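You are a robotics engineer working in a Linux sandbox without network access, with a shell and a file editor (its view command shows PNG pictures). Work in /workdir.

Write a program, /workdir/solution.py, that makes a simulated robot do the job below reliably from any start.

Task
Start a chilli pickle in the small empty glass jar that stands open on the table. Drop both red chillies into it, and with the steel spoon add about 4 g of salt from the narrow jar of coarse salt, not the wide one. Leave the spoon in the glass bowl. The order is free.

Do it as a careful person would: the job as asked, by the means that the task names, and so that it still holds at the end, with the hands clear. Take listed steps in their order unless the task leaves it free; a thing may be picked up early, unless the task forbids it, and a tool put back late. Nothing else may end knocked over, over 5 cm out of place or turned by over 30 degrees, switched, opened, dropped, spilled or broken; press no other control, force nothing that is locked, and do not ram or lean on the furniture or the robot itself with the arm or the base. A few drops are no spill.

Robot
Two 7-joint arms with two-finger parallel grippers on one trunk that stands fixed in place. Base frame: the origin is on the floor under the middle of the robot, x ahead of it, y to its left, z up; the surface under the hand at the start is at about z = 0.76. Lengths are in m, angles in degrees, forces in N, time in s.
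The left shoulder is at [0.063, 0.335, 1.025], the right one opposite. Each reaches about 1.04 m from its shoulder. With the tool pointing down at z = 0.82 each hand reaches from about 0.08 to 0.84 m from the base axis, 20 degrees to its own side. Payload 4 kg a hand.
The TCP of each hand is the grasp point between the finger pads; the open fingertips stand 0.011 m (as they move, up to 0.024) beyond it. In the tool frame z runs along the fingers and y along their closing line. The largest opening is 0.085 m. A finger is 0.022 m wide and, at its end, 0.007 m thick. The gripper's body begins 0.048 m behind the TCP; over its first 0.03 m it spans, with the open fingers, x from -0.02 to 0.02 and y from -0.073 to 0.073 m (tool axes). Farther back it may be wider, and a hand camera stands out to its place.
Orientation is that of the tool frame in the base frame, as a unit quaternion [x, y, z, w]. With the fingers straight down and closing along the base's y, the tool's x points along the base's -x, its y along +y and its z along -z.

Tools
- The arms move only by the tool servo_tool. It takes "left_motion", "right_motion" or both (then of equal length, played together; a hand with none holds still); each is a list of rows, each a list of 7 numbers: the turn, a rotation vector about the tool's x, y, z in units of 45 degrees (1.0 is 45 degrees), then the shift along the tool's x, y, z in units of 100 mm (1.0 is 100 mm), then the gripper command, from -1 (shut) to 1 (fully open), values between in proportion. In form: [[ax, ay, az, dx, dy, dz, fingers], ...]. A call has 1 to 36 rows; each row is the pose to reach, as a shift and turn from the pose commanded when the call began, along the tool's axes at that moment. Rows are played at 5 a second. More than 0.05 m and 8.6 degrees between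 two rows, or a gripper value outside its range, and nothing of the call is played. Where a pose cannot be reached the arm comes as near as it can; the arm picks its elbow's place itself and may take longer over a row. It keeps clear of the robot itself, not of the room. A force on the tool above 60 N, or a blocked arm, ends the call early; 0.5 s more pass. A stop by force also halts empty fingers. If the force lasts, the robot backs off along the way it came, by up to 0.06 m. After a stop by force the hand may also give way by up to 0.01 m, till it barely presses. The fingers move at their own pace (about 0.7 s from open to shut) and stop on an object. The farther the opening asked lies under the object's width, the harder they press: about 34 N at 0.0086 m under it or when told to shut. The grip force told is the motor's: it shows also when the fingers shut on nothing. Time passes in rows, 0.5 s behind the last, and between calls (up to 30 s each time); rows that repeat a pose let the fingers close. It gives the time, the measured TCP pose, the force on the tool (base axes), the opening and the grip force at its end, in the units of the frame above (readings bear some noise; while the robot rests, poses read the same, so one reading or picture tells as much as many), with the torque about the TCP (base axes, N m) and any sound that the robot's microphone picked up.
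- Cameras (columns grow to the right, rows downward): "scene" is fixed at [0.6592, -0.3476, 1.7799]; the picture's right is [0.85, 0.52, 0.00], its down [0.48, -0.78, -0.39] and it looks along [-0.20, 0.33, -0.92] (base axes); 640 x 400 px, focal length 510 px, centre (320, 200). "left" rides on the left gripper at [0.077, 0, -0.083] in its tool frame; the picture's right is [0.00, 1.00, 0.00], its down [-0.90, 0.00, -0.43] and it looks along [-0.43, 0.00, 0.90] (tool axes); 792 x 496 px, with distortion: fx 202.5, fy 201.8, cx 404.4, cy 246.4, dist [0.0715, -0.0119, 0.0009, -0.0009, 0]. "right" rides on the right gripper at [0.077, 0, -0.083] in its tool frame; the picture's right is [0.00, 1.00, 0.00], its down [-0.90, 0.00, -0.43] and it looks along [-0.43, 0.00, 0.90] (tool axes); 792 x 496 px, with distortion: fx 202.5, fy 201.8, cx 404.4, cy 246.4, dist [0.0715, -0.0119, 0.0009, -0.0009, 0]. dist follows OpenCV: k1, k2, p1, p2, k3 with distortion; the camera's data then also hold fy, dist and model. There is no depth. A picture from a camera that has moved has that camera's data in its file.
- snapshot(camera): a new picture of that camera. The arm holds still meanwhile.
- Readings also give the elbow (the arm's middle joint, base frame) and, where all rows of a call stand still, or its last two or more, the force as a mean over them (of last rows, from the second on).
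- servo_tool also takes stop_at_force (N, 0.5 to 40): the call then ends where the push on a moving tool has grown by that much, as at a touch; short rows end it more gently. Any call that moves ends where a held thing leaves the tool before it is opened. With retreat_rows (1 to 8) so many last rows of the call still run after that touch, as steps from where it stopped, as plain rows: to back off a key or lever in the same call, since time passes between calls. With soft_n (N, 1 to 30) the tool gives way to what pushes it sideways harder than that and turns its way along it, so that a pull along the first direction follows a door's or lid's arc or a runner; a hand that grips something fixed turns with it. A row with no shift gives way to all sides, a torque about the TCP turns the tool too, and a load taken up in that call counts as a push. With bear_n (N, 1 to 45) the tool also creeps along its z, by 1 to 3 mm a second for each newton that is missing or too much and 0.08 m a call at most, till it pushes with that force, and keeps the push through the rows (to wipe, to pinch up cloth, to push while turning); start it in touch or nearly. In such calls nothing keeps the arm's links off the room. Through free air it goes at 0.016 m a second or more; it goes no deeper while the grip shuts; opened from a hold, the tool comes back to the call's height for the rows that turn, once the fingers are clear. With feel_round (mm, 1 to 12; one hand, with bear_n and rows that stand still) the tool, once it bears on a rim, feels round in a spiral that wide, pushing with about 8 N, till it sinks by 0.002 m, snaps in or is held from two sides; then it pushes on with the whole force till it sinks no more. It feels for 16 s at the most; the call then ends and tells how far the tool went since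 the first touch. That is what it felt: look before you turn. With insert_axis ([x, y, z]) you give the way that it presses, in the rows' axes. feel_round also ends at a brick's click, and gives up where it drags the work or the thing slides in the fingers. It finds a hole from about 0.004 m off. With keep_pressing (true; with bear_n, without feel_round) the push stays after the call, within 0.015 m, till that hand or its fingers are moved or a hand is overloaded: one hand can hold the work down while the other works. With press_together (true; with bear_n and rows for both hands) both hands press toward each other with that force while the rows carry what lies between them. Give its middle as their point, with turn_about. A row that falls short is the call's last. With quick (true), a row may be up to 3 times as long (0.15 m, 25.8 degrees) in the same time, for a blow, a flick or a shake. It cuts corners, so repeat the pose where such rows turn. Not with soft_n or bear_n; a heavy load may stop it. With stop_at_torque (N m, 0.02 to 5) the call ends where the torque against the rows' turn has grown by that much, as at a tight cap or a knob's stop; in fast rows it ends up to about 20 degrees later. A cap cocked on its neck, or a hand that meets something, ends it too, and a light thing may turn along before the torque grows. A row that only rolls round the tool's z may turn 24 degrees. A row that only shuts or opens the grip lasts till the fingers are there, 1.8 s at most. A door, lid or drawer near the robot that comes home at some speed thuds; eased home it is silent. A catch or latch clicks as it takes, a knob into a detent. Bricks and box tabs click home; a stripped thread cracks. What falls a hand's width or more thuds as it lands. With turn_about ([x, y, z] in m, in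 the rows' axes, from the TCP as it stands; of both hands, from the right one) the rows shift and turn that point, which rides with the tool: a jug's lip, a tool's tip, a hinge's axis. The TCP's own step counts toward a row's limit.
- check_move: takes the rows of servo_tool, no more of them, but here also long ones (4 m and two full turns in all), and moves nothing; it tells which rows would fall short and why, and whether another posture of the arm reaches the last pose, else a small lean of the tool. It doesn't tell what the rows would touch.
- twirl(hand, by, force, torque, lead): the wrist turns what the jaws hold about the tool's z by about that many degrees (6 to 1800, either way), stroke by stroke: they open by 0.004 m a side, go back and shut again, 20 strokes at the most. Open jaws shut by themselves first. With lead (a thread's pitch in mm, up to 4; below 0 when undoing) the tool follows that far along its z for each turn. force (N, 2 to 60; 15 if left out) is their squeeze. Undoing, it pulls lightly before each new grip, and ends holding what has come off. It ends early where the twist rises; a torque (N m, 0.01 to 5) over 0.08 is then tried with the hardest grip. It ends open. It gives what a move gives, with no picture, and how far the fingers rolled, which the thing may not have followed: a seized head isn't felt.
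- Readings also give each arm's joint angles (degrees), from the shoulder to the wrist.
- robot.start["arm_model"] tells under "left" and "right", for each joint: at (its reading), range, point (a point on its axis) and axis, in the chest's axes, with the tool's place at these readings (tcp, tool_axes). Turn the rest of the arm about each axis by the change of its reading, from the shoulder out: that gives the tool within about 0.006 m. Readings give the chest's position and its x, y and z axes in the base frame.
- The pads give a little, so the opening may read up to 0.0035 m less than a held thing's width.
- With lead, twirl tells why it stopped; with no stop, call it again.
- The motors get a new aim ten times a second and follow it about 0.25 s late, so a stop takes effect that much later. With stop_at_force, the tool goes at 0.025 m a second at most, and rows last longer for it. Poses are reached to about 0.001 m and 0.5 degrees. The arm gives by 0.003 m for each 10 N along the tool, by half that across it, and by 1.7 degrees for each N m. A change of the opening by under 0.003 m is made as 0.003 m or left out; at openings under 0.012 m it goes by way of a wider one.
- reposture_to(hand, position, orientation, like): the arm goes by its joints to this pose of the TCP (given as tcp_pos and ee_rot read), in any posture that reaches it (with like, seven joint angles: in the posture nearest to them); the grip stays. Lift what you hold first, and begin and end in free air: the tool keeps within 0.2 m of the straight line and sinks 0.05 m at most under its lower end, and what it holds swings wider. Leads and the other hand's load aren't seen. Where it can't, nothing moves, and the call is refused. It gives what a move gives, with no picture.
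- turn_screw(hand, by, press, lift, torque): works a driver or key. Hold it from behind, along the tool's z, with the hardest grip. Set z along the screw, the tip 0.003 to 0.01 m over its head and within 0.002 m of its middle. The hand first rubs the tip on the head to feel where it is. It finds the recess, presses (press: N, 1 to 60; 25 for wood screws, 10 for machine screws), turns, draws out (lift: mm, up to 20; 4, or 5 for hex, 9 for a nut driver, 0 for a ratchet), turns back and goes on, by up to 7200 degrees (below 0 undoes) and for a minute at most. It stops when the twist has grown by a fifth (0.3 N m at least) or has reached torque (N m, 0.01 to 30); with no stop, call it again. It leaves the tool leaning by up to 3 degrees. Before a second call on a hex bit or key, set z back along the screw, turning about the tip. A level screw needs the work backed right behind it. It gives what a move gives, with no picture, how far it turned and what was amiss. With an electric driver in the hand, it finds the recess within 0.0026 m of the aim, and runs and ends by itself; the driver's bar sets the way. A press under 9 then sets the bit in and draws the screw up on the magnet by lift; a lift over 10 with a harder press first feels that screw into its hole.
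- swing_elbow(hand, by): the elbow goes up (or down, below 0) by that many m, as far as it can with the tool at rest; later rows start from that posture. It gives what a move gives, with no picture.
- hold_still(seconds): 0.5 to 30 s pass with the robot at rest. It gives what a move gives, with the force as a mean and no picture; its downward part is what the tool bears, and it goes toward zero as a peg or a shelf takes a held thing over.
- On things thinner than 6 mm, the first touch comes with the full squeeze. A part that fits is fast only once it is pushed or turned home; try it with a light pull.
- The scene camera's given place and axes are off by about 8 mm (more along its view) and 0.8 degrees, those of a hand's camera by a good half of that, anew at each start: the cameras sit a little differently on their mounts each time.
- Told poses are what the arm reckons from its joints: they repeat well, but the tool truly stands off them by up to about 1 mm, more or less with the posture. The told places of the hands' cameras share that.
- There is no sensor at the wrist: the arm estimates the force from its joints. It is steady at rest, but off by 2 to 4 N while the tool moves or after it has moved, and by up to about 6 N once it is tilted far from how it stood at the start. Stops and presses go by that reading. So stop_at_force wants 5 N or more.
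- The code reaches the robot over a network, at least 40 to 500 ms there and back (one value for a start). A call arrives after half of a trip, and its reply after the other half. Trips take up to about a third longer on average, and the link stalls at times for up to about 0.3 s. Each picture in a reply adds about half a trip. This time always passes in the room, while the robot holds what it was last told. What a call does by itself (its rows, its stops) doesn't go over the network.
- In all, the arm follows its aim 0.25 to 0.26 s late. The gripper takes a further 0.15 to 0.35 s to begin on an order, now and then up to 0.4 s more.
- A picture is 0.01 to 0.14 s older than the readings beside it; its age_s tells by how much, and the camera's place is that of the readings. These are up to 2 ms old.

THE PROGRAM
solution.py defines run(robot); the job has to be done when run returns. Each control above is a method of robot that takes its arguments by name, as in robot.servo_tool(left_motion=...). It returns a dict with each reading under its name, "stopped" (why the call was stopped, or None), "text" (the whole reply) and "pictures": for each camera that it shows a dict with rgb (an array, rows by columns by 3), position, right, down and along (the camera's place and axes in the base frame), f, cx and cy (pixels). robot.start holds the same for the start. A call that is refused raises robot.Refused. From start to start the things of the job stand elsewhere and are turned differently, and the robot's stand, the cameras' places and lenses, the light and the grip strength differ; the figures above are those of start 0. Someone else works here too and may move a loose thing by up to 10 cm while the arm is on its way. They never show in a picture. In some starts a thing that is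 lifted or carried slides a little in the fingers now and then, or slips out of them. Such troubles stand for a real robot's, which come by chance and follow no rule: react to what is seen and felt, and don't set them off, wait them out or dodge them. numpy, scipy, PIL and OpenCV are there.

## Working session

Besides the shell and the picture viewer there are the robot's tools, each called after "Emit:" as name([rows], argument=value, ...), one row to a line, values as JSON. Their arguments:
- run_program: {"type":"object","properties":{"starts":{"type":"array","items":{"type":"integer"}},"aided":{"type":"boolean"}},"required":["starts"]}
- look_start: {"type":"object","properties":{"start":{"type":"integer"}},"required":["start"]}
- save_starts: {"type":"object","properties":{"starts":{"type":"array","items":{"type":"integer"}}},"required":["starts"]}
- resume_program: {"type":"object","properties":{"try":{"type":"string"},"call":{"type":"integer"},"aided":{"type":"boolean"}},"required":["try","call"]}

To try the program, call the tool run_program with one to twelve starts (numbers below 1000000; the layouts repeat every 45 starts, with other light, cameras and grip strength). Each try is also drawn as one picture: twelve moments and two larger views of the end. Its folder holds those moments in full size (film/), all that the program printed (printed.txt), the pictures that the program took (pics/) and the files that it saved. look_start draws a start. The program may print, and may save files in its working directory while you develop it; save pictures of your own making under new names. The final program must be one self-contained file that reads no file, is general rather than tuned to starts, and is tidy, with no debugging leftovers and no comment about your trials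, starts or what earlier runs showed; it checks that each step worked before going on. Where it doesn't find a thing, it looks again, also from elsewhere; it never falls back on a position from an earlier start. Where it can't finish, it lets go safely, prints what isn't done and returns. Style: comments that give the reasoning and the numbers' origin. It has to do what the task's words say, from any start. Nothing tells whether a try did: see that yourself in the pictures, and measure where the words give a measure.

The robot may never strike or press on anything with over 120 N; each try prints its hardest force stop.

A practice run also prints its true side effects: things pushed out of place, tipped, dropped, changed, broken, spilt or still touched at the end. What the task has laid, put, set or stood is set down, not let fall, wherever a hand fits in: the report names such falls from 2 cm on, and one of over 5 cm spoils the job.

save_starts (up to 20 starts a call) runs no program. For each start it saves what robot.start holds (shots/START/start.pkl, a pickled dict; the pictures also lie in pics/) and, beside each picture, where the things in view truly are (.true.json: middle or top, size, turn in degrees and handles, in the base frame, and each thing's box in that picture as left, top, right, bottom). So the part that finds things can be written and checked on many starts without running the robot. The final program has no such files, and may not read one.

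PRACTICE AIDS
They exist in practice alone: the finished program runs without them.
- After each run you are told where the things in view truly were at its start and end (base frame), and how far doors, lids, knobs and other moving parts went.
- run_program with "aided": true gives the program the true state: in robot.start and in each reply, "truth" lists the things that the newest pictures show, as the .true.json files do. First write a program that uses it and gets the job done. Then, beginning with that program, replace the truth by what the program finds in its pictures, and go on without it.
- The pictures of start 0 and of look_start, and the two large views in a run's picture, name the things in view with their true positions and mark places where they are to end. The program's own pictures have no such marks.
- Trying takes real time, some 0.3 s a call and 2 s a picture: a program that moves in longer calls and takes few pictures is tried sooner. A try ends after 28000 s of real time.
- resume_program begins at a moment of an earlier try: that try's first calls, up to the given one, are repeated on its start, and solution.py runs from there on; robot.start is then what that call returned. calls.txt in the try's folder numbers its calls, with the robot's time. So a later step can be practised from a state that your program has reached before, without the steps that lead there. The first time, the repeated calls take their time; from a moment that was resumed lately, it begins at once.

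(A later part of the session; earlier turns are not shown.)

```bash
cd /workdir && cat src/10_geometry.py src/20_camera.py src/30_arms.py
```

```text
import itertools

import cv2
import numpy as np
from scipy import ndimage
from scipy.optimize import least_squares, minimize
from scipy.spatial import cKDTree
from scipy.spatial.transform import Rotation

UP = np.array([0.0, 0.0, 1.0])
HANDS = ("left", "right")
OTHER = {"left": "right", "right": "left"}
TABLE = 0.76


def unit(v):
    v = np.asarray(v, float)
    return v / np.linalg.norm(v)


def heading(azimuth, dip=0.0):
    """Unit vector at that azimuth, dip degrees below the level."""
    a, d = np.radians(azimuth), np.radians(dip)
    return np.array([np.cos(a) * np.cos(d), np.sin(a) * np.cos(d), -np.sin(d)])


def azimuth_of(v):
    return float(np.degrees(np.arctan2(v[1], v[0])))


def dip_of(v):
    return float(np.degrees(np.arcsin(np.clip(-unit(v)[2], -1, 1))))


def wrap(degrees):
    return (degrees + 180.0) % 360.0 - 180.0


def turn(axis, degrees):
    return Rotation.from_rotvec(unit(axis) * np.radians(degrees)).as_matrix()


def axes(z, x):
    """Rotation whose third column is z and whose first is as near to x as can be."""
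    z = unit(z)
    x = unit(np.asarray(x, float) - z * np.dot(x, z))
    return np.column_stack([x, np.cross(z, x), z])


def pose(position=(0, 0, 0), rotation=np.eye(3)):
    T = np.eye(4)
    T[:3, :3], T[:3, 3] = rotation, position
    return T


def inverse(T):
    return pose(-T[:3, :3].T @ T[:3, 3], T[:3, :3].T)


def carry(T, points):
    return np.asarray(points, float) @ T[:3, :3].T + T[:3, 3]


def shifted(T, by):
    return pose(T[:3, 3] + by, T[:3, :3])


def swung(T, point, axis, degrees):
    """T turned about the line through point."""
    R = turn(axis, degrees)
    return pose(point + R @ (T[:3, 3] - point), R @ T[:3, :3])


def gap(A, B):
    """Distance (m) and angle (degrees) between two poses."""
    cos = (np.trace(A[:3, :3].T @ B[:3, :3]) - 1) / 2
    return np.linalg.norm(A[:3, 3] - B[:3, 3]), np.degrees(np.arccos(np.clip(cos, -1, 1)))


def line(A, B, step=0.04, swing=7.5):
    """Poses from A (left out) to B, no more than step and swing apart."""
    distance, angle = gap(A, B)
    n = max(1, int(np.ceil(max(distance / step, angle / swing))))
    spin = Rotation.from_matrix(A[:3, :3].T @ B[:3, :3]).as_rotvec()
    return [pose(A[:3, 3] + (B[:3, 3] - A[:3, 3]) * k / n,
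                 A[:3, :3] @ Rotation.from_rotvec(spin * k / n).as_matrix()) for k in range(1, n + 1)]


def route(poses, step=0.04, swing=7.5):
    return [T for A, B in zip(poses, poses[1:]) for T in line(A, B, step, swing)]


def circle(centre, radius, normal=UP, n=72):
    R = axes(normal, [0.36, 0.8, 0.48])
    t = np.arange(n) * 2 * np.pi / n
    return np.asarray(centre) + radius * (np.outer(np.cos(t), R[:, 0]) + np.outer(np.sin(t), R[:, 1]))


# ---------------------------------------------------------------- cameras

class Picture:
    """One picture with its camera. mount (shift and rotation vector, camera axes) is the
    correction to the told place; all pictures of a camera share the same array."""

    def __init__(self, data, mount, name, tool, opening):
        self.name, self.mount, self.tool, self.opening = name, mount, tool, opening
        self.rgb = np.ascontiguousarray(data["rgb"])
        told = np.column_stack([data["right"], data["down"], data["along"]])
        self.told = pose(data["position"], Rotation.from_matrix(told).as_matrix())
        self.focal = np.array([data["f"], data.get("fy", data["f"])])
        self.centre = np.array([data["cx"], data["cy"]]) - 0.5
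        self.dist = np.array(data.get("dist", np.zeros(5)), float)
        self.cover = []         # balls (x, y, z, radius) round what the hand holds, where that is in the way

    def place(self, mount=None):
        m = self.mount if mount is None else mount
        return self.told @ pose(m[:3], Rotation.from_rotvec(m[3:]).as_matrix())

    @property
    def eye(self):
        return self.place()[:3, 3]

    def project(self, points):
        c = carry(inverse(self.place()), points)
        x, y = np.moveaxis(c[..., :2] / np.maximum(c[..., 2:], 1e-4), -1, 0)
        r = np.minimum(x * x + y * y, 6.0)      # beyond the corners the polynomial folds back
        k1, k2, p1, p2 = self.dist[:4]
        g = 1 + k1 * r + k2 * r * r
        return np.stack([x * g + 2 * p1 * x * y + p2 * (r + 2 * x * x),
                         y * g + 2 * p2 * x * y + p1 * (r + 2 * y * y)], -1) * self.focal + self.centre

    def bearings(self, pixels):
        """Lines of sight in the camera's own axes."""
        seen = ((np.asarray(pixels, float) - self.centre) / self.focal).reshape(-1, 1, 2)
        flat = cv2.undistortPointsIter(seen, np.eye(3), self.dist, None, None, (1, 20, 0))[:, 0]
        return np.column_stack([flat, np.ones(len(flat))])

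    def on_level(self, pixels, z):
        T = self.place()
        rays = self.bearings(pixels) @ T[:3, :3].T
        return T[:3, 3] + rays * ((z - T[2, 3]) / rays[:, 2])[:, None]

    def sample(self, image, points):
        pixels = self.project(points).astype(np.float32)
        count = pixels.size // 2
        flat = np.resize(pixels, (-(-count // 512), 512, 2))        # remap takes no very long rows
        values = cv2.remap(image, flat, None, cv2.INTER_LINEAR).reshape((-1,) + image.shape[2:])
        return values[:count].reshape(pixels.shape[:-1] + image.shape[2:])

    def free(self):
        """1 where the picture shows the room and not the camera's own gripper. The outline is that
        of a finger and its link (y and z in mm, on the tool's upper face), drawn 3 mm too large."""
        mask = np.ones(self.rgb.shape[:2], np.uint8)
        half = 500 * self.opening
        tip = 25 - 13 * (half / 42.5) ** 3          # the fingers draw back as they open
        side = np.array([[0, -44], [0.75 * half - 3, -42], [0.75 * half - 3, tip - 19], [half - 4, tip], [half + 9, tip],
                         [half + 15, tip - 13], [half + 16, tip - 39], [half + 31, tip - 42], [half + 37, tip - 47],
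                         [64 + half / 3, -62], [64 + half / 3, -75], [0, -75]])
        shapes = [carry(self.tool, np.column_stack([np.full(len(side), 11), side * [sign, 1]]) / 1000) for sign in (-1, 1)]
        shapes += [circle(centre, radius, centre - self.eye, 16) for *centre, radius in self.cover
                   if (centre - self.eye) @ self.told[:3, 2] > radius]
        for shape in shapes:
            cv2.fillPoly(mask, [np.int32(self.project(shape))], 0)
        return mask

    def shows(self, points):
        return self.sample(self.free().astype(np.float32), points) > 0.99

    def grain(self, points):
        """Size of a pixel at these points, on a level surface (mean of both directions)."""
        rays = np.asarray(points) - self.eye
        distance = np.linalg.norm(rays, axis=-1)
        return distance / self.focal[0] / np.sqrt(np.maximum(-rays[..., 2] / distance, 0.05))


class Grid:
    """Level raster in the base frame: rows run along x, columns along y."""

    def __init__(self, low, high, step):
        self.low, self.step = np.array(low[:2], float), step
        self.shape = tuple(int(round((b - a) / step)) + 1 for a, b in zip(low[:2], high[:2]))

    @classmethod
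    def around(cls, centre, reach, step):
        return cls(np.array(centre[:2]) - reach, np.array(centre[:2]) + reach, step)

    def points(self, z):
        cells = np.moveaxis(np.indices(self.shape), 0, -1)
        return self.at(cells, z)

    def at(self, cells, z):
        xy = self.low + np.asarray(cells, float) * self.step
        return np.concatenate([xy, np.full(xy.shape[:-1] + (1,), z)], -1)

    def cell(self, points):
        return (np.asarray(points)[..., :2] - self.low) / self.step


def blur(image, sigma):
    return cv2.GaussianBlur(image, (0, 0), sigma)


def peak(score):
    """Place of the highest value, to a fraction of a cell."""
    i, j = np.unravel_index(np.argmax(score), score.shape)
    place = np.array([i, j], float)
    if 0 < i < score.shape[0] - 1 and 0 < j < score.shape[1] - 1:
        for k, (a, b, c) in enumerate((score[i - 1:i + 2, j], score[i, j - 1:j + 2])):
            place[k] += 0.5 * (a - c) / min(a - 2 * b + c, -1e-9)
    return place, float(score[i, j])


def cloth_matches(a, b, reach):
    """Spots of the tablecloth seen in both pictures, as lines of sight in each. reach (cells)
    stays under half of the pattern's 4 cm repeat."""
    grid = Grid((0.15, -0.7), (1.25, 0.7), 0.002)
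    points = grid.points(TABLE)
    grains = [p.grain(points) for p in (a, b)]
    usable = a.shows(points) & b.shows(points) & (np.maximum(*grains) < 0.0045)
    half = 13
    usable = cv2.erode(usable.astype(np.uint8), np.ones((2 * half + 7,) * 2, np.uint8), borderValue=0)
    usable[:half + reach + 1] = usable[-half - reach - 1:] = 0
    usable[:, :half + reach + 1] = usable[:, -half - reach - 1:] = 0
    if not usable.any():
        return None
    flat = [blur(p.sample(np.log(p.rgb[..., 1].astype(np.float32) + 12), points), 0.9) for p in (a, b)]
    flat = [f - blur(f, 6) for f in flat]
    corners = cv2.goodFeaturesToTrack(flat[0], 150, 0.02, 12, mask=usable, blockSize=13)
    found = []
    for j, i in [] if corners is None else corners[:, 0].astype(int):
        w = half + reach
        score = cv2.matchTemplate(flat[1][i - w:i + w + 1, j - w:j + w + 1],
                                  flat[0][i - half:i + half + 1, j - half:j + half + 1], cv2.TM_CCOEFF_NORMED)
        place, best = peak(score)
        if best > 0.75 and np.abs(place - reach).max() < reach - 0.5:
            found.append([i, j, i + place[0] - reach, j + place[1] - reach, np.hypot(grains[0][i, j], grains[1][i, j])])
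    if len(found) < 8:
        return None
    found = np.array(found)
    return (a, b, a.bearings(a.project(grid.at(found[:, :2], TABLE))),
            b.bearings(b.project(grid.at(found[:, 2:4], TABLE))), found[:, 4])


def calibrate(pictures, mounts):
    """Finds how each camera sits on its mount: with the right mounts, a spot of the cloth lies
    at the same place in all pictures. The priors are the told errors of the cameras. Returns the
    number of spots that agree."""
    names = sorted({p.name for p in pictures})
    spread = np.tile([0.003, 0.003, 0.006, 0.006, 0.006, 0.006], len(names))

    def misfit(x, pairs):
        trial = dict(zip(names, (x * spread).reshape(-1, 6)))
        parts = [x]
        for a, b, seen_a, seen_b, size in pairs:
            spots = []
            for p, seen in ((a, seen_a), (b, seen_b)):
                T = p.place(trial[p.name])
                rays = seen @ T[:3, :3].T
                spots.append(T[:2, 3] + rays[:, :2] * ((TABLE - T[2, 3]) / rays[:, 2:]))
            error = (spots[0] - spots[1]) / (0.3 * size[:, None] + 0.0003)
            parts.append((error / (1 + np.sum(error ** 2, 1, keepdims=True) / 4) ** 0.35).ravel())
        return np.concatenate(parts)

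    x = np.concatenate([mounts[n] for n in names]) / spread
    agreeing = 0
    for reach in (10, 4):
        pairs = [m for a, b in itertools.combinations(pictures, 2) for m in [cloth_matches(a, b, reach)] if m]
        if not pairs:
            break
        fit = least_squares(misfit, x, args=(pairs,), max_nfev=25)
        x = fit.x
        for n, m in zip(names, (x * spread).reshape(-1, 6)):
            mounts[n][:] = m
        agreeing = int(np.sum(np.hypot(*fit.fun[len(x):].reshape(-1, 2).T) < 1.2))
    return agreeing


# ---------------------------------------------------------------- the arms and what is in their way

class Arm:
    """Kinematics of one arm from the told model. Every method works on a batch of postures."""

    def __init__(self, start, hand):
        model, chest = start["arm_model"][hand], np.array(start["chest position"])
        self.zero, self.limits = np.radians(model["at"]), np.radians(model["range"])
        self.points = np.array(model["point"]) + chest
        self.axes = np.array([unit(a) for a in model["axis"]])
        self.shoulder = self.points[1]
        self.tool = pose(np.array(model["tcp"]) + chest,
                         Rotation.from_matrix(np.array(model["tool_axes"]).T).as_matrix())
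        self.twists = np.zeros((7, 4, 4))
        for twist, axis, point in zip(self.twists, self.axes, self.points):
            twist[:3, :3] = np.cross(axis, np.eye(3)).T
            twist[:3, 3] = -np.cross(axis, point)

    def forward(self, q):
        """Tool pose, and a point and the direction of each joint axis."""
        t = (q - self.zero)[..., None, None]
        links = np.eye(4) + np.sin(t) * self.twists + (1 - np.cos(t)) * (self.twists @ self.twists)
        for i in range(1, 7):
            links[..., i, :, :] = links[..., i - 1, :, :] @ links[..., i, :, :]
        R = links[..., :3, :3]
        return (links[..., 6, :, :] @ self.tool, (R @ self.points[..., None])[..., 0] + links[..., :3, 3],
                (R @ self.axes[..., None])[..., 0])

    def approach(self, q, goal, rounds, frozen=()):
        """Least joint motion toward the goals, which is also how the robot follows its rows.
        Returns the postures and how far they fall short (m; a radian counts as 0.3 m)."""
        for k in range(rounds + 1):
            T, points, directions = self.forward(q)
            spin = Rotation.from_matrix(goal[:, :3, :3] @ T[:, :3, :3].transpose(0, 2, 1)).as_rotvec()
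            error = np.hstack([goal[:, :3, 3] - T[:, :3, 3], 0.3 * spin])
            if k == rounds:
                return q, np.linalg.norm(error, axis=1)
            J = np.concatenate([np.cross(directions, T[:, None, :3, 3] - points), 0.3 * directions], 2)
            J[:, list(frozen)] = 0
            step = (J @ np.linalg.solve(J.transpose(0, 2, 1) @ J + 1e-4 * np.eye(6), error[..., None]))[..., 0]
            step *= np.minimum(1, 0.4 / (np.abs(step).max(1, keepdims=True) + 1e-9))
            q = np.clip(q + step, *self.limits.T)

    def follow(self, q, paths):
        """Postures and shortfalls along paths of tool poses; short paths wait at their end."""
        postures, shortfalls = [], []
        for k in range(max(map(len, paths))):
            q, short = self.approach(q, np.array([p[min(k, len(p) - 1)] for p in paths]), 3)
            postures.append(q)
            shortfalls.append(short)
        return np.stack(postures, 1), np.stack(shortfalls, 1)

    def upright(self, goals):
        """For each goal the two postures with the elbow on top: wrist bent one way or the other."""
        goals = np.repeat(np.array(goals), 2, 0)
        upper, fore, hand = 0.421, 0.314, 0.31          # link lengths, from the told model
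        wrist = goals[:, :3, 3] - hand * goals[:, :3, 2] - self.shoulder
        span = np.clip(np.linalg.norm(wrist, axis=1), 0.25, 0.73)
        q = np.zeros((len(goals), 7))
        q[:, 0] = -np.arctan2(wrist[:, 1], wrist[:, 0])
        q[:, 1] = (np.arctan2(np.hypot(wrist[:, 0], wrist[:, 1]), wrist[:, 2])
                   - np.arccos((upper ** 2 + span ** 2 - fore ** 2) / (2 * upper * span)))
        q[:, 3] = np.arccos((span ** 2 - upper ** 2 - fore ** 2) / (2 * upper * fore))
< truncated lines 341-384 >
        self.heights = np.full(self.grid.shape, self.UNSEEN)
        self.cloth = self.heights == TABLE          # where bare cloth was seen
        self.glass = {}

    def survey(self, pictures):
        """Where two pictures show the same piece of cloth, both lines of sight to it are free.
        The map holds the highest point that no such line passes through."""
        fine = Grid((0.1, -0.8), (1.3, 0.8), 0.0025)
        points = fine.points(TABLE)
        flats, usable = [], []
        for p in pictures:
            flat = blur(p.sample(np.log(p.rgb[..., 1].astype(np.float32) + 12), points), 1.3)
            flats.append(flat - blur(flat, 5))
            usable.append(p.shows(points) & (p.grain(points) < 0.006))
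        cloth = np.zeros((len(pictures),) + fine.shape, np.float32)
        for a, b in itertools.combinations(range(len(pictures)), 2):
            alike = 2 * blur(flats[a] * flats[b], 3) / (blur(flats[a] ** 2 + flats[b] ** 2, 3) + 0.0004)
            same = cv2.morphologyEx(np.uint8((alike > 0.75) & usable[a] & usable[b]), cv2.MORPH_OPEN, np.ones((7, 7)))
            cloth[[a, b]] += same
        levels = np.arange(TABLE + 0.01, self.UNSEEN, 0.01)
        solid = np.ones((len(levels),) + self.grid.shape, bool)
        for layer, z in zip(solid, levels):
            for p, seen in zip(pictures, cloth):
                cells = fine.cell(p.eye + (self.grid.points(z) - p.eye) * (p.eye[2] - TABLE) / (p.eye[2] - z))
                layer &= cv2.remap(seen, np.float32(cells[..., 1]), np.float32(cells[..., 0]), cv2.INTER_NEAREST) == 0
        # What floats was only hidden: a thing stands on the table, and overhangs its foot by 15 mm at most.
        solid = ndimage.binary_opening(solid, np.ones((1, 3, 3)))
        standing = solid & ndimage.maximum_filter(np.logical_and.accumulate(solid), (1, 7, 7))
        self.heights = np.max(np.where(standing, levels[:, None, None] + 0.005, TABLE), 0)
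        self.cloth = self.heights == TABLE

    def clear(self, centre, radius):
        self.heights[np.linalg.norm(self.grid.points(0)[..., :2] - centre[:2], axis=-1) < radius] = TABLE

    def open_up(self, centre, radius):
        """Round a small thing on open cloth, what counts as unseen is the air beyond the table's edge."""
        parts = ndimage.label(self.heights > TABLE)[0]
        unseen = np.isin(parts, parts[self.heights > self.UNSEEN - 0.005])
        self.heights[unseen & (np.linalg.norm(self.grid.points(0)[..., :2] - centre[:2], axis=-1) < radius)] = TABLE

    def height(self, points):
        cells = np.rint(self.grid.cell(points)).astype(int)
        return self.heights[tuple(np.clip(cells[..., k], 0, self.grid.shape[k] - 1) for k in (0, 1))]

    def crowding(self, balls, margin, skip=()):
        """How deep (m) the balls, grown by margin, reach into things, at the worst."""
        centres, radii = balls[..., :3], balls[..., 3] + margin
        worst = np.zeros(radii.shape)
        low = centres[..., 2] - radii < self.UNSEEN
        c, r = centres[low], radii[low]
        deep = np.zeros(len(r))
        underside = np.vstack([-UP, circle(-0.55 * UP, 0.83, n=8)])
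        for direction in underside:
            points = c + r[:, None] * direction
            top = self.height(points)
            deep = np.maximum(deep, np.where(top > TABLE, top, TABLE - margin - 0.006) - points[:, 2])
        deep = np.minimum(deep, 0.012)          # the map is coarse and errs on the tall side
        for name, (x, y, radius, top) in self.glass.items():
            if name not in skip:
                outside = np.hypot(c[:, 0] - x, c[:, 1] - y) - radius
                above = c[:, 2] - top
                away = np.where(np.maximum(outside, above) > 0,
                                np.hypot(np.maximum(outside, 0), np.maximum(above, 0)), np.maximum(outside, above))
                deep = np.maximum(deep, r - away)
        worst[low] = deep
        return worst


class GiveUp(Exception):
    """A step cannot be done; the text says why."""


class Hands:
    """The robot: its readings, its pictures, and moves that are checked against the model first."""

    def __init__(self, robot):
        self.robot, self.now = robot, robot.start
        self.arms = {h: Arm(robot.start, h) for h in HANDS}
        self.aim = {h: self.tool(h) for h in HANDS}
        self.grip = {h: 1.0 for h in HANDS}
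        self.load = {h: [] for h in HANDS}
        self.mounts = {name: np.zeros(6) for name in HANDS}
        self.room = Room()
        self.stop = None            # why the last move was stopped

    def tool(self, hand):
        return pose(self.now[hand + "_tcp_pos"], Rotation.from_quat(self.now[hand + "_ee_rot"]).as_matrix())

    def joints(self, hand):
        return np.radians(self.now[hand + "_joint angles"])

    def opening(self, hand):
        return self.now[hand + "_gripper_width"]

    def picture(self, camera, reply=None):
        reply = reply or self.robot.snapshot(camera=camera)
        return Picture(reply["pictures"][camera], self.mounts[camera], camera, self.tool(camera), self.opening(camera))

    def play(self, hand, path, opening=None, **options):
        """Runs the tool through these poses. Returns whether it got to the last one."""
        if opening is not None:
            self.grip[hand] = float(np.clip(opening / 0.0425 - 1, -1, 1))
        for first in range(0, len(path), 36):
            part = path[first:first + 36]
            steps = [inverse(self.aim[hand]) @ T for T in part]
            rows = [[*map(float, Rotation.from_matrix(S[:3, :3]).as_rotvec() / (np.pi / 4)),
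                     *map(float, S[:3, 3] / 0.1), self.grip[hand]] for S in steps]
            self.now = self.robot.servo_tool(**{hand + "_motion": rows}, **options)
            self.stop = self.now["stopped"]
            if "blocked" in (self.stop or ""):      # the arm swings back to where it was stopped
                self.now = self.robot.hold_still(seconds=1.0)
            distance, angle = gap(part[-1], self.tool(hand))
            while not self.stop and (distance > 0.003 or angle > 1.5):      # near full stretch the arm settles slowly
                DEBUG('   LATE', hand, round(distance, 4), round(angle, 1), self.now['time_s'])
                self.now, before = self.robot.hold_still(seconds=0.5), distance + 0.002 * angle
                distance, angle = gap(part[-1], self.tool(hand))
                if distance + 0.002 * angle > before - 0.0005:
                    break
            # Rows count from the commanded pose, which becomes the measured one after a stop.
            self.aim[hand] = part[-1] if not self.stop and distance < 0.003 and angle < 1.5 else self.tool(hand)
            if self.stop or distance > 0.008 or angle > 3:
                return False
        return True

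    def move(self, hand, *poses, step=0.04, swing=7.5, **options):
        return self.play(hand, route([self.aim[hand], *poses], step, swing), **options)

    def fingers(self, hand, opening):
        """A row that only works the fingers lasts till they are there."""
        self.play(hand, [self.aim[hand]], opening)
        return self.opening(hand)

    def clearance(self, hand, balls, skip=()):
        """For each way, how near (m) the hand and the forearm come to the rest of the robot."""
        other = OTHER[hand]
        # The arms' own posts and the mast between them, as seen in the scene picture.
        fixed = [(x, y, z, 0.05) for x, y in ((0.06, 0.33), (0.06, -0.33), (-0.02, 0)) for z in (0.8, 0.88, 0.96)]
        fixed = np.array(fixed + [(-0.02, 0, z, 0.04) for z in np.arange(1.04, 1.6, 0.08)])
        if other not in skip:
            fixed = np.vstack([fixed, self.arms[other].balls(self.joints(other), self.opening(other), self.load[other])])
        flat = balls[..., :-4, :].reshape(-1, 4)
        apart = np.sqrt(np.maximum(np.sum(flat[:, :3] ** 2, 1)[:, None] + np.sum(fixed[:, :3] ** 2, 1)
                                   - 2 * flat[:, :3] @ fixed[:, :3].T, 0)) - flat[:, 3:] - fixed[:, 3]
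        return apart.min(1).reshape(len(balls), -1).min(1)

    def costs(self, hand, postures, shortfalls, opening, skip):
        """One number for each way through these postures; over 100 it must not be taken."""
        arm = self.arms[hand]
        balls = arm.balls(postures, opening, self.load[hand])
        apart = self.clearance(hand, balls, skip)
        deep = self.room.crowding(balls, 0.012, skip).max(1)
        jerk = np.degrees(np.abs(np.diff(postures, axis=1, prepend=postures[:, :1]))).max((1, 2))
        return (arm.strain(postures).max(1) + arm.strain(postures[:, -1]) + 1000 * (shortfalls.max(1) > 0.003)
                + np.sum((deep / 0.003) ** 2, 1) + 200 * (deep.max(1) > 0.0121)
                + (np.maximum(0, 0.02 - apart) / 0.003) ** 2 + (np.maximum(0, jerk - 18) / 10) ** 2)

    def rank(self, hand, options, opening=None, skip=()):
        """options are (penalty, key poses). Tries each from the elbow-up postures at its first pose;
        returns (cost, index, posture) of those that can be done, best first."""
        arm = self.arms[hand]
        starts = arm.upright([keys[0] for _, keys in options])
        paths = [[keys[0]] + route(keys, 0.04, 12) for _, keys in options for _ in range(2)]
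        cost = self.costs(hand, *arm.follow(starts, paths), opening or self.opening(hand), skip)
        total = cost + np.repeat([penalty for penalty, _ in options], 2)
        return [(total[k], k // 2, starts[k]) for k in np.argsort(total) if cost[k] < 100]

    def reach(self, hand, options, opening=None, skip=(), steady=False, step=0.045, swing=8.0, worse=12):
        """Brings the tool to the first pose of the best option and returns that option's index.
        Ways there are straight or by the joints, and arched more or less; steady allows only
        straight ones, which keep a load level. Where the best way ends worse than the best posture
        by that much, the arm changes its posture instead, if it can."""
        arm, here, q = self.arms[hand], self.aim[hand], self.joints(hand)
        width = opening or self.opening(hand)
        ranked = self.rank(hand, options, opening, skip)
        if not ranked:
            raise GiveUp("the %s hand has no clear way to the place" % hand)
        ways = []
        for _, index, goal in ranked[:10]:
            first = options[index][1][0]
            shapes = [line(here, first, 0.02, 4)]
            if not steady:
                shapes.append(list(arm.forward(np.linspace(q, goal, 40)[1:-1])[0]) + [first])
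            for shape, arch in itertools.product(shapes, (0, 0.06, 0.13)):
                rise = arch * np.minimum(1, 5 * np.minimum(s := np.linspace(0, 1, len(shape) + 1)[1:], 1 - s))
                ways.append((index, thin([here] + [shifted(T, UP * z) for T, z in zip(shape, rise)], step, swing)))
        postures, shortfalls = arm.follow(np.tile(q, (len(ways), 1)), [way for _, way in ways])
        # What the hand is bound for (skip) is kept clear of on the way, unless the hand starts from it.
        cost, careful = (self.costs(hand, postures, shortfalls, width, s) for s in (skip, set(skip) & set(HANDS)))
        # With the elbow raised on arrival, what comes after depends only on which way the wrist is bent.
        after = {(index, goal[5] > 0): total for total, index, goal in ranked}
        total = np.minimum(careful, 500) + 1000 * (cost >= 100) + [
            after.get((index, end[5] > 0), 1000) + 0.03 * len(way) for (index, way), end in zip(ways, postures[:, -1])]
        index, way = ways[int(np.argmin(total))]
        if total.min() < (1000 if steady else min(ranked[0][0] + worse, 1000)):
            if not self.play(hand, way, opening):
                raise GiveUp("the %s hand did not get through" % hand)
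            self.raise_elbow(hand)
            if steady or self.can(hand, options[index][1], skip):
                return index
        elif steady:
            raise GiveUp("the %s hand has no level way to the place" % hand)
        for _, index, goal in ranked[:4]:
            if self.change_posture(hand, options[index][1][0], goal, opening):
                return index
        if worse < 1000:
            return self.reach(hand, options, opening, skip, steady, step, swing, 1000)
        raise GiveUp("the %s arm cannot change its posture" % hand)

    def can(self, hand, keys, skip=()):
        """Whether the tool can go through these poses from the present posture."""
        way = self.arms[hand].follow(self.joints(hand)[None], [route([self.aim[hand], *keys], 0.04, 12)])
        return self.costs(hand, *way, self.opening(hand), skip)[0] < 100

    def raise_elbow(self, hand):
        """Following the tool lets the elbow drift aside, and the more so the further it has drifted."""
        arm = self.arms[hand]
        elbows = arm.forward(np.vstack([arm.upright([self.aim[hand]])[0], self.joints(hand)]))[1][:, 3]
        if elbows[0, 2] - elbows[1, 2] > 0.015:
            self.now = self.robot.swing_elbow(hand=hand, by=float(elbows[0, 2] - elbows[1, 2]))
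            DEBUG('   elbow', hand, (elbows[0] - elbows[1]).round(3), np.degrees(self.joints(hand)).round(), gap(self.aim[hand], self.tool(hand)), self.now['time_s'])

    def change_posture(self, hand, target, goal, opening):
        """Goes by the joints, high above everything. Returns whether there was such a way."""
        arm = self.arms[hand]
        raised, high = (shifted(T, UP * max(0, 1.05 - T[2, 3])) for T in (self.aim[hand], target))
        first, like = arm.follow(np.array([self.joints(hand), goal]), [line(self.aim[hand], raised), line(target, high)])[0][:, -1]
        way = np.vstack([np.linspace(self.joints(hand), first, 5), np.linspace(first, like, 25)])
        if self.clearance(hand, arm.balls(way[None], self.opening(hand), self.load[hand]))[0] < 0:
            return False
        if raised[2, 3] > self.aim[hand][2, 3] + 0.01:
            self.move(hand, raised)
        try:
            self.now = self.robot.reposture_to(
                hand=hand, position=high[:3, 3].tolist(), like=np.degrees(like).tolist(),
                orientation=Rotation.from_matrix(high[:3, :3]).as_quat().tolist())
        except self.robot.Refused:
            DEBUG('   REFUSED reposture', hand, np.degrees(first).round(), np.degrees(like).round())
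            return False
        self.aim[hand] = self.tool(hand)
        if not self.move(hand, target, opening=opening):
            raise GiveUp("the %s hand did not get through" % hand)
        return True


def thin(poses, step, swing):
    """As few rows as step and swing allow along these poses (the first is left out)."""
    fine = route(poses, step / 4, swing / 4)
    rows, last = [], poses[0]
    for T, following in zip(fine, fine[1:]):
        distance, angle = gap(last, following)
        if distance > step or angle > swing:
            rows.append(last := T)
    return rows + [poses[-1]]
```

```bash
cd /workdir && sed -n 60,112p src/30_arms.py; cat src/40_seeing.py src/45_spoon.py
```

```text
        q = np.zeros((len(goals), 7))
        q[:, 0] = -np.arctan2(wrist[:, 1], wrist[:, 0])
        q[:, 1] = (np.arctan2(np.hypot(wrist[:, 0], wrist[:, 1]), wrist[:, 2])
                   - np.arccos((upper ** 2 + span ** 2 - fore ** 2) / (2 * upper * span)))
        q[:, 3] = np.arccos((span ** 2 - upper ** 2 - fore ** 2) / (2 * upper * fore))
        # The three wrist joints are Euler angles about their axes as they stand at zero.
        T, _, directions = self.forward(q)
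        z, y = directions[:, 4], directions[:, 5]
        y = y - z * np.sum(y * z, 1, keepdims=True)
        B = np.stack([np.cross(y, z), y, z], 2)
        rest = B.transpose(0, 2, 1) @ goals[:, :3, :3] @ T[:, :3, :3].transpose(0, 2, 1) @ B
        side = np.tile([1.0, -1.0], len(goals) // 2)
        q[:, 4] = np.arctan2(side * rest[:, 1, 2], side * rest[:, 0, 2])
        q[:, 5] = side * np.arccos(np.clip(rest[:, 2, 2], -1, 1))
        q[:, 6] = np.arctan2(side * rest[:, 2, 1], -side * rest[:, 2, 0]) * np.sign(np.sum(z * directions[:, 6], 1))
        return self.approach(np.clip(q, *self.limits.T), goals, 6)[0]

    def strain(self, q):
        """Cost of a posture: joints near their ends, the arm nearly stretched, the elbow swung aside."""
        room = np.degrees(np.minimum(q - self.limits[:, 0], self.limits[:, 1] - q))
        stretched = np.maximum(0, 30 - np.degrees(q[..., 3])) / 20
        return np.sum((np.maximum(0, 14 - room) / 8) ** 2, -1) + stretched ** 2 + (q[..., 2] / 1.3) ** 2

    def balls(self, q, opening, load):
        """The arm, the hand and its load as balls (x, y, z, radius). The hand's are measured from
        side views: fingers, knuckles, body, the camera, the boxes beside and behind it."""
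        half = opening / 2
        hand = [(0, s * y, z, r) for s in (-1, 1) for y, z, r in
                ((half + 0.004, 0.005, 0.011), (half + 0.012, -0.02, 0.014), (0.03 + 0.55 * half, -0.055, 0.02))]
        hand += [(0, 0, -0.078, 0.028), (0, 0, -0.125, 0.039), (0, 0, -0.18, 0.038), (0, 0, -0.24, 0.041),
                 (0.082, 0, -0.097, 0.026), (-0.04, 0, -0.098, 0.022),
                 (0.065, 0.025, -0.152, 0.027), (0.065, -0.025, -0.152, 0.027)]
        hand = np.array(hand + list(load))
        T, points, _ = self.forward(q)
        centres = hand[:, :3] @ np.swapaxes(T[..., :3, :3], -1, -2) + T[..., None, :3, 3]
        shoulder, elbow, wrist = (points[..., i:i + 1, :] for i in (1, 3, 5))
        share = np.array([[0.25], [0.5], [0.75], [1.0]])
        centres = np.concatenate([centres, elbow + share * (wrist - elbow), shoulder + share * (elbow - shoulder)], -2)
        radii = np.concatenate([hand[:, 3], [0.05, 0.05, 0.05, 0.056, 0.055, 0.055, 0.055, 0.062]])
        return np.concatenate([centres, np.broadcast_to(radii[:, None], centres.shape[:-1] + (1,))], -1)


class Room:
    """What stands on the table: a height map of everything that hides the cloth, and the glass
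    things, which hide nothing, as upright cylinders (x, y, radius, top)."""
    UNSEEN = TABLE + 0.125      # where the cloth was not seen, something as tall as the jars may stand

    def __init__(self):
        self.grid = Grid((0.1, -0.8), (1.3, 0.8), 0.005)
        self.heights = np.full(self.grid.shape, self.UNSEEN)
        self.cloth = self.heights == TABLE          # where bare cloth was seen
        self.glass = {}



# ---------------------------------------------------------------- finding the things

# Radius and height of the dark line that each vessel's rim draws, and the radius of its body.
RIMS = {"empty jar": (0.0344, 0.878, 0.040), "salt jar": (0.0305, 0.8835, 0.0375), "glass bowl": (0.0638, 0.8114, 0.065)}
BED = 0.797                 # height of the salt's surface in the standing jar
POD_RADIUS = 0.0045
WORKTOP = np.array([0.72, 0.0]), 0.6        # middle and half width of the part of the table that is in reach


def shade(picture):
    """Log brightness in the mix of colours in which the cloth's red and white nearly cancel,
    so that what darkens the cloth stands out."""
    return np.log(picture.rgb.astype(np.float32) + 8) @ np.float32([3.0, -1.4, -0.6])


def slid(image, rows, columns):
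    """Each cell gets the value that lies so many cells on."""
    return cv2.warpAffine(image, np.float32([[1, 0, columns], [0, 1, rows]]), image.shape[::-1],
                          flags=cv2.INTER_LINEAR | cv2.WARP_INVERSE_MAP)


def ring_votes(picture, grid, radius, z):
    """For a ring round each cell: the share of it that shows as a thin dark line (0 to 1), and
    the weight of that finding, which grows with sharpness and with how much of the ring is in view."""
    points = grid.points(z)
    pixel = picture.grain(points)
    weight = (picture.shows(points) * np.minimum(1, 0.0017 / pixel) ** 2).astype(np.float32)
    flat = blur(picture.sample(blur(shade(picture), 0.5), points), 0.0011 / grid.step)
    scale = (0.002 / grid.step) ** 2
    xx, yy, xy = (cv2.Sobel(flat, cv2.CV_32F, a, b, scale=scale / 4) for a, b in ((0, 2), (2, 0), (1, 1)))
    votes, total = np.zeros((2,) + grid.shape, np.float32)
    for c, s, _ in circle((0, 0, 0), 1, n=48).astype(np.float32):
        across = c * c * xx + 2 * c * s * xy + s * s * yy
        along = xx + yy - across
        dark = np.clip((across - np.abs(along)) / 0.08, -0.5, 1)       # clipped, so a strong edge counts no more
        votes += slid(dark * weight, c * radius / grid.step, s * radius / grid.step)
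        total += slid(weight, c * radius / grid.step, s * radius / grid.step)
    return votes / 48, total / 48


def vessel_scores(pictures, name, grid, apart=()):
    """How well that vessel's rim fits round each cell: about 0.5 for the real one, under 0.25 for chance.
    It is a mean over the pictures, and a ring at another height shows in one of them at the most.
    The salt jar must also show its white salt."""
    votes, total = np.sum([ring_votes(p, grid, *RIMS[name][:2]) for p in pictures], 0)
    score, points = votes / (total + 0.25), grid.points(BED)
    if name == "salt jar":
        white = np.clip((0.5 - fused(pictures, [redness(p) for p in pictures], points)) / 0.3, 0, 1)
        score *= 0.4 + 0.6 * blur(white, 0.01 / grid.step)
    for other in apart:
        score[np.linalg.norm(points[..., :2] - other[:2], axis=-1) < 0.06] = 0
    return score


def find_vessel(pictures, name, near, reach, apart=()):
    """The best place for that vessel's rim within reach of near, and its score."""
    grid = Grid.around(near, reach + RIMS[name][0] + 0.006, 0.001 if reach < 0.05 else 0.002)
    within = np.abs(grid.points(0)[..., :2] - near[:2]).max(-1) <= reach
    cell, best = peak(vessel_scores(pictures, name, grid, apart) * within)
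    return grid.at(cell, RIMS[name][1]), best


def redness(picture):
    """How much redder than grey each pixel is, in units of the cloth's range in this picture:
    0 for its palest threads, 1 for its reddest. That takes out the camera's colour cast."""
    red = np.log(picture.rgb.astype(np.float32) + 8) @ np.float32([1, -1, 0])
    points = Grid((0.25, -0.45), (1.1, 0.4), 0.005).points(TABLE)
    cloth = picture.sample(red, points)[picture.shows(points)]
    cloth = cloth[cloth > 0.02] if np.sum(cloth > 0.02) > 500 else np.array([0.1, 0.75])
    # The cloth's range is 0.3 to 0.5; a red thing that hides much of it must not count.
    pale, deep = np.percentile(cloth[cloth < np.percentile(cloth, 8) + 0.62], [8, 88])
    return (red - pale) / (deep - pale)


def fused(pictures, images, points):
    """Mean of the pictures' values at these points, with the sharper ones counting more."""
    weights = [p.shows(points) * (0.002 / p.grain(points)) ** 3 for p in pictures]
    values = [p.sample(image, points) for p, image in zip(pictures, images)]
    return np.float32(np.sum(np.multiply(weights, values), 0) / (sum(weights) + 1e-6))


def find_chillies(pictures, grid):
    """Red pods, plainest first, each as a pose on its middle with x along it. They are about 70 by 9 mm,
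    two to three times as red as the cloth and as bright, which the dark spikes of pepper are not. In one
    close picture they score 2.6 or more, the spikes 2.1; in the mean of several far ones 2.0 and 1.5."""
    points = grid.points(TABLE + POD_RADIUS + 0.0015)
    red = blur(fused(pictures, [redness(p) for p in pictures], points), 0.001 / grid.step)
    light = fused(pictures, [np.log(p.rgb[..., 0].astype(np.float32) + 8) for p in pictures], points)
    cloth = np.float32((red > 0.3) & (red < 1.3))
    light -= blur(light * cloth, 0.025 / grid.step) / (blur(cloth, 0.025 / grid.step) + 1e-6)
    parts = ndimage.label(cv2.morphologyEx(np.uint8(red > 1.55), cv2.MORPH_CLOSE, np.ones((3, 3))))[0]
    cut_off = np.concatenate([parts[0], parts[-1], parts[:, 0], parts[:, -1]])
    pods = []
    for k in np.setdiff1d(np.flatnonzero(np.bincount(parts.ravel()) * grid.step ** 2 > 0.00015), [0, *cut_off]):
        body, strength = points[parts == k], np.percentile(red[parts == k], 80)
        centre = body.mean(0)
        axis = np.linalg.svd(body - centre, full_matrices=False)[2][0]
        side = np.cross(UP, axis)
        s, t = (body - centre) @ axis, (body - centre) @ side
        bend = np.polyfit(s, t, 2)
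        length, width = np.ptp(s), 3.5 * np.std(t - np.polyval(bend, s))
        score = strength + 2 * np.median(light[parts == k])
        if 0.035 < length < 0.1 and width < 0.025: DEBUG('   cand', centre.round(3), 'len %.3f w %.4f str %.2f score %.2f' % (length, width, strength, score))
        if 0.048 < length < 0.09 and width < 0.02 and strength < 3.7 and score > (2.3 if len(pictures) == 1 else 1.85):
            middle = centre + bend[2] * side - 0.0015 * UP
            pods.append((score, pose(middle, axes(UP, axis + bend[1] * side))))
    return [pod for _, pod in sorted(pods, key=lambda found: -found[0])]


def red_in_jar(picture, rim):
    """Area (square m) of chilli red within the jar's outline."""
    outline = np.vstack([circle([*rim[:2], z], 0.036, n=24) for z in (TABLE, rim[2])])
    within = cv2.fillConvexPoly(np.zeros(picture.rgb.shape[:2], np.uint8), cv2.convexHull(np.int32(picture.project(outline))), 1)
    pixel = np.linalg.norm(outline.mean(0) - picture.eye) / picture.focal[0]
    return float(np.sum(within * picture.free() * (blur(redness(picture), 0.6) > 1.55)) * pixel ** 2)


# The spoon's frame: origin at the handle's end, z along the handle, x toward the hollow side.
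# Rows: distance from the end, half width, height over the handle's plane.
# The bowl is an ellipse of 56 by 37 mm, a little narrower toward the tip.
SPOON = np.array([[0, 0, 0], [2, 3, 0], [5, 4.5, 0], [10, 5.7, 0], [18, 6.5, 0], [35, 6.5, 0], [70, 5.8, 0], [85, 4.2, 0],
                  [98, 3, -1.5], [108, 4, -4]] + [[140 + 28 * np.cos(t), 18.5 * np.sin(t) * (1 - 0.065 * np.cos(t)), -4]
                                                  for t in np.linspace(2.8, 0, 18)]) / 1000
SPOON_TIP = np.array([-0.004, 0, 0.168])
SPOON_OVERHANG = 0.0585     # of the handle beyond the glass bowl's rim, when the tip has slid to the far wall
BY_THE_FACES = pose(rotation=turn([0, 0, 1], 90))       # the right tool in the spoon's frame, its camera to the right


def spoon_outline(first, last, step=0.0035):
    """Points on the edge of that stretch of the spoon, and the directions out of it."""
    ring = np.vstack([SPOON[:, ::-1], (SPOON[:, ::-1] * [1, -1, 1])[::-1]])
    run = np.concatenate([[0], np.cumsum(np.linalg.norm(np.diff(ring, axis=0), axis=1))])
    at = np.arange(0.001, run[-1], step)
    edge, ahead = (np.column_stack([np.interp(at + d, run, c) for c in ring.T]) for d in (0, 0.001))
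    out = np.cross(ahead - edge, [1, 0, 0])
    keep = (first <= edge[:, 2]) & (edge[:, 2] <= last)
    return edge[keep], (out / np.linalg.norm(out, axis=1, keepdims=True))[keep]


def steel_features(picture):
    """Redness, log brightness, and whether the gripper is in the way."""
    return np.dstack([blur(redness(picture), 0.6), blur(np.log(picture.rgb[..., 0].astype(np.float32) + 8), 0.6),
                      picture.free().astype(np.float32)])


def outline_score(pictures, features, poses, outline, spread=0.0):
    """How well a steel shape fits at each pose, up to 1: grey inside, and either redder outside or
    a step in brightness. Steel mirrors the room, so it may be the darker or the lighter side."""
    edge, out = outline
    score, count = np.zeros((2, len(poses)))
    for p, feature in zip(pictures, features):
        reach = max(spread, 0.0005, 1.1 * np.linalg.norm(carry(poses[0], edge.mean(0)) - p.eye) / p.focal[0])
        inner, outer = (p.sample(feature, (edge + d * out) @ poses[:, :3, :3].transpose(0, 2, 1) + poses[:, None, :3, 3])
                        for d in (-min(reach, 0.003), reach))
        seen = (inner[..., 2] * outer[..., 2] > 0.99) * min(1, 0.002 / reach + spread / 0.004)
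        grey = np.clip((0.55 - inner[..., 0]) / 0.4, 0, 1)
        step = np.tanh((outer[..., 0] - inner[..., 0]) / 0.4) + np.tanh(np.abs(outer[..., 1] - inner[..., 1]) / 0.5)
        score += np.mean(seen * grey * step / 2, 1)
        count += np.mean(seen, 1)
    return score / (count + 0.15)


def climb(score, start, spread, rounds=6, tries=160):
    """Best parameters near start, by sampling ever closer round the best ones so far."""
    random = np.random.default_rng(0)
    best, spread = np.array(start, float), np.array(spread, float)
    for _ in range(rounds):
        trials = np.vstack([best, best + spread * random.standard_normal((tries, len(best)))])
        top = trials[np.argsort(-score(trials))[:tries // 12]]
        best, spread = top[:4].mean(0), 0.3 * spread + 0.8 * top.std(0)
    return best, float(score(best[None])[0])


def leaning(bowl, x):
    """Poses of a spoon that leans in the bowl, from rows of: the azimuth where it lies on the rim,
    its skew from that radius, how far it sticks out, its lift. Its tip lies 45 mm under the rim."""
    slope = np.degrees(np.arcsin(0.0452 / (SPOON_TIP[2] - np.clip(x[:, 2], 0.03, 0.1))))
    rim = np.array([bowl[0], bowl[1], 0.8157]) + RIMS["glass bowl"][0] * heading(x[:, 0], 0 * slope).T + np.outer(x[:, 3], UP)
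    turns = Rotation.from_euler("ZY", np.column_stack([x[:, 0] + x[:, 1] + 180, slope]), degrees=True).as_matrix()
    poses = np.tile(np.eye(4), (len(x), 1, 1))
    poses[:, :3, :3] = turns @ axes([1, 0, 0], UP)
    poses[:, :3, 3] = rim - x[:, 2:3] * poses[:, :3, 2]
    return poses


def find_leaning_spoon(pictures, bowl):
    features = [steel_features(p) for p in pictures]
    handle, whole = spoon_outline(0, 0.075), spoon_outline(0, 0.125)
    guesses = np.array(list(itertools.product(range(0, 360, 3), range(-30, 31, 5), (0.055, 0.065), [0])))
    guess = guesses[np.argmax(outline_score(pictures, features, leaning(bowl, guesses), handle, 0.003))]

    def score(x):
        return (outline_score(pictures, features, leaning(bowl, x), whole)
                - 0.01 * np.sum(((x[:, 2:] - [SPOON_OVERHANG, 0]) / [0.007, 0.002]) ** 2, 1))

    best, fit = climb(score, guess, [1.5, 3, 0.004, 0.0007])
    DEBUG('   spoon', best.round(4), round(fit, 2))
    return leaning(bowl, best[None])[0], fit


def held_spoon_poses(x):
    """Poses in the tool frame from rows of: the handle's end (3), its turn in the pads' plane and out of it."""
    poses = np.tile(np.eye(4), (len(x), 1, 1))
    poses[:, :3, :3], poses[:, :3, 3] = Rotation.from_euler("YX", x[:, 3:], degrees=True).as_matrix(), x[:, :3]
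    return poses @ inverse(BY_THE_FACES)


def fit_held_spoon(picture, tool, guess):
    """The spoon's pose in the hand whose tool is at that pose, from the other hand's picture, and how
    well it fits. The flat pads leave it free to slide and turn in their plane, and little else."""
    features = [steel_features(picture)]
    distance = np.linalg.norm(carry(tool @ guess, SPOON_TIP) - picture.eye)
    outline = spoon_outline(0.115, 1, 0.0015) if distance < 0.1 else spoon_outline(0.05, 1, 0.0025)
    usual = np.array([guess[0, 3], 0, guess[2, 3], np.degrees(np.arctan2(guess[0, 2], guess[2, 2])), 0])
    loose = np.array([0.002, 0.0004, 0.007, 3.5, 0.6])

    def score(x, spread=0.0):
        return (outline_score([picture], features, tool @ held_spoon_poses(x), outline, spread)
                - 0.004 * np.sum(((x - usual) / loose) ** 2, 1))

    rough, _ = climb(lambda x: score(x, 0.003), usual, loose, rounds=3, tries=500)
    rough, _ = climb(lambda x: score(x, 0.0015), rough, loose / 3, rounds=2)
    best, fit = max((climb(score, start, [0.001, 0.0003, 0.0015, 0.7, 0.4]) for start in (rough, usual)), key=lambda found: found[1])
    DEBUG('   held spoon', round(distance, 3), best.round(4), round(fit, 2), carry(held_spoon_poses(best[None])[0], SPOON_TIP).round(4))
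    return held_spoon_poses(best[None])[0], fit
```

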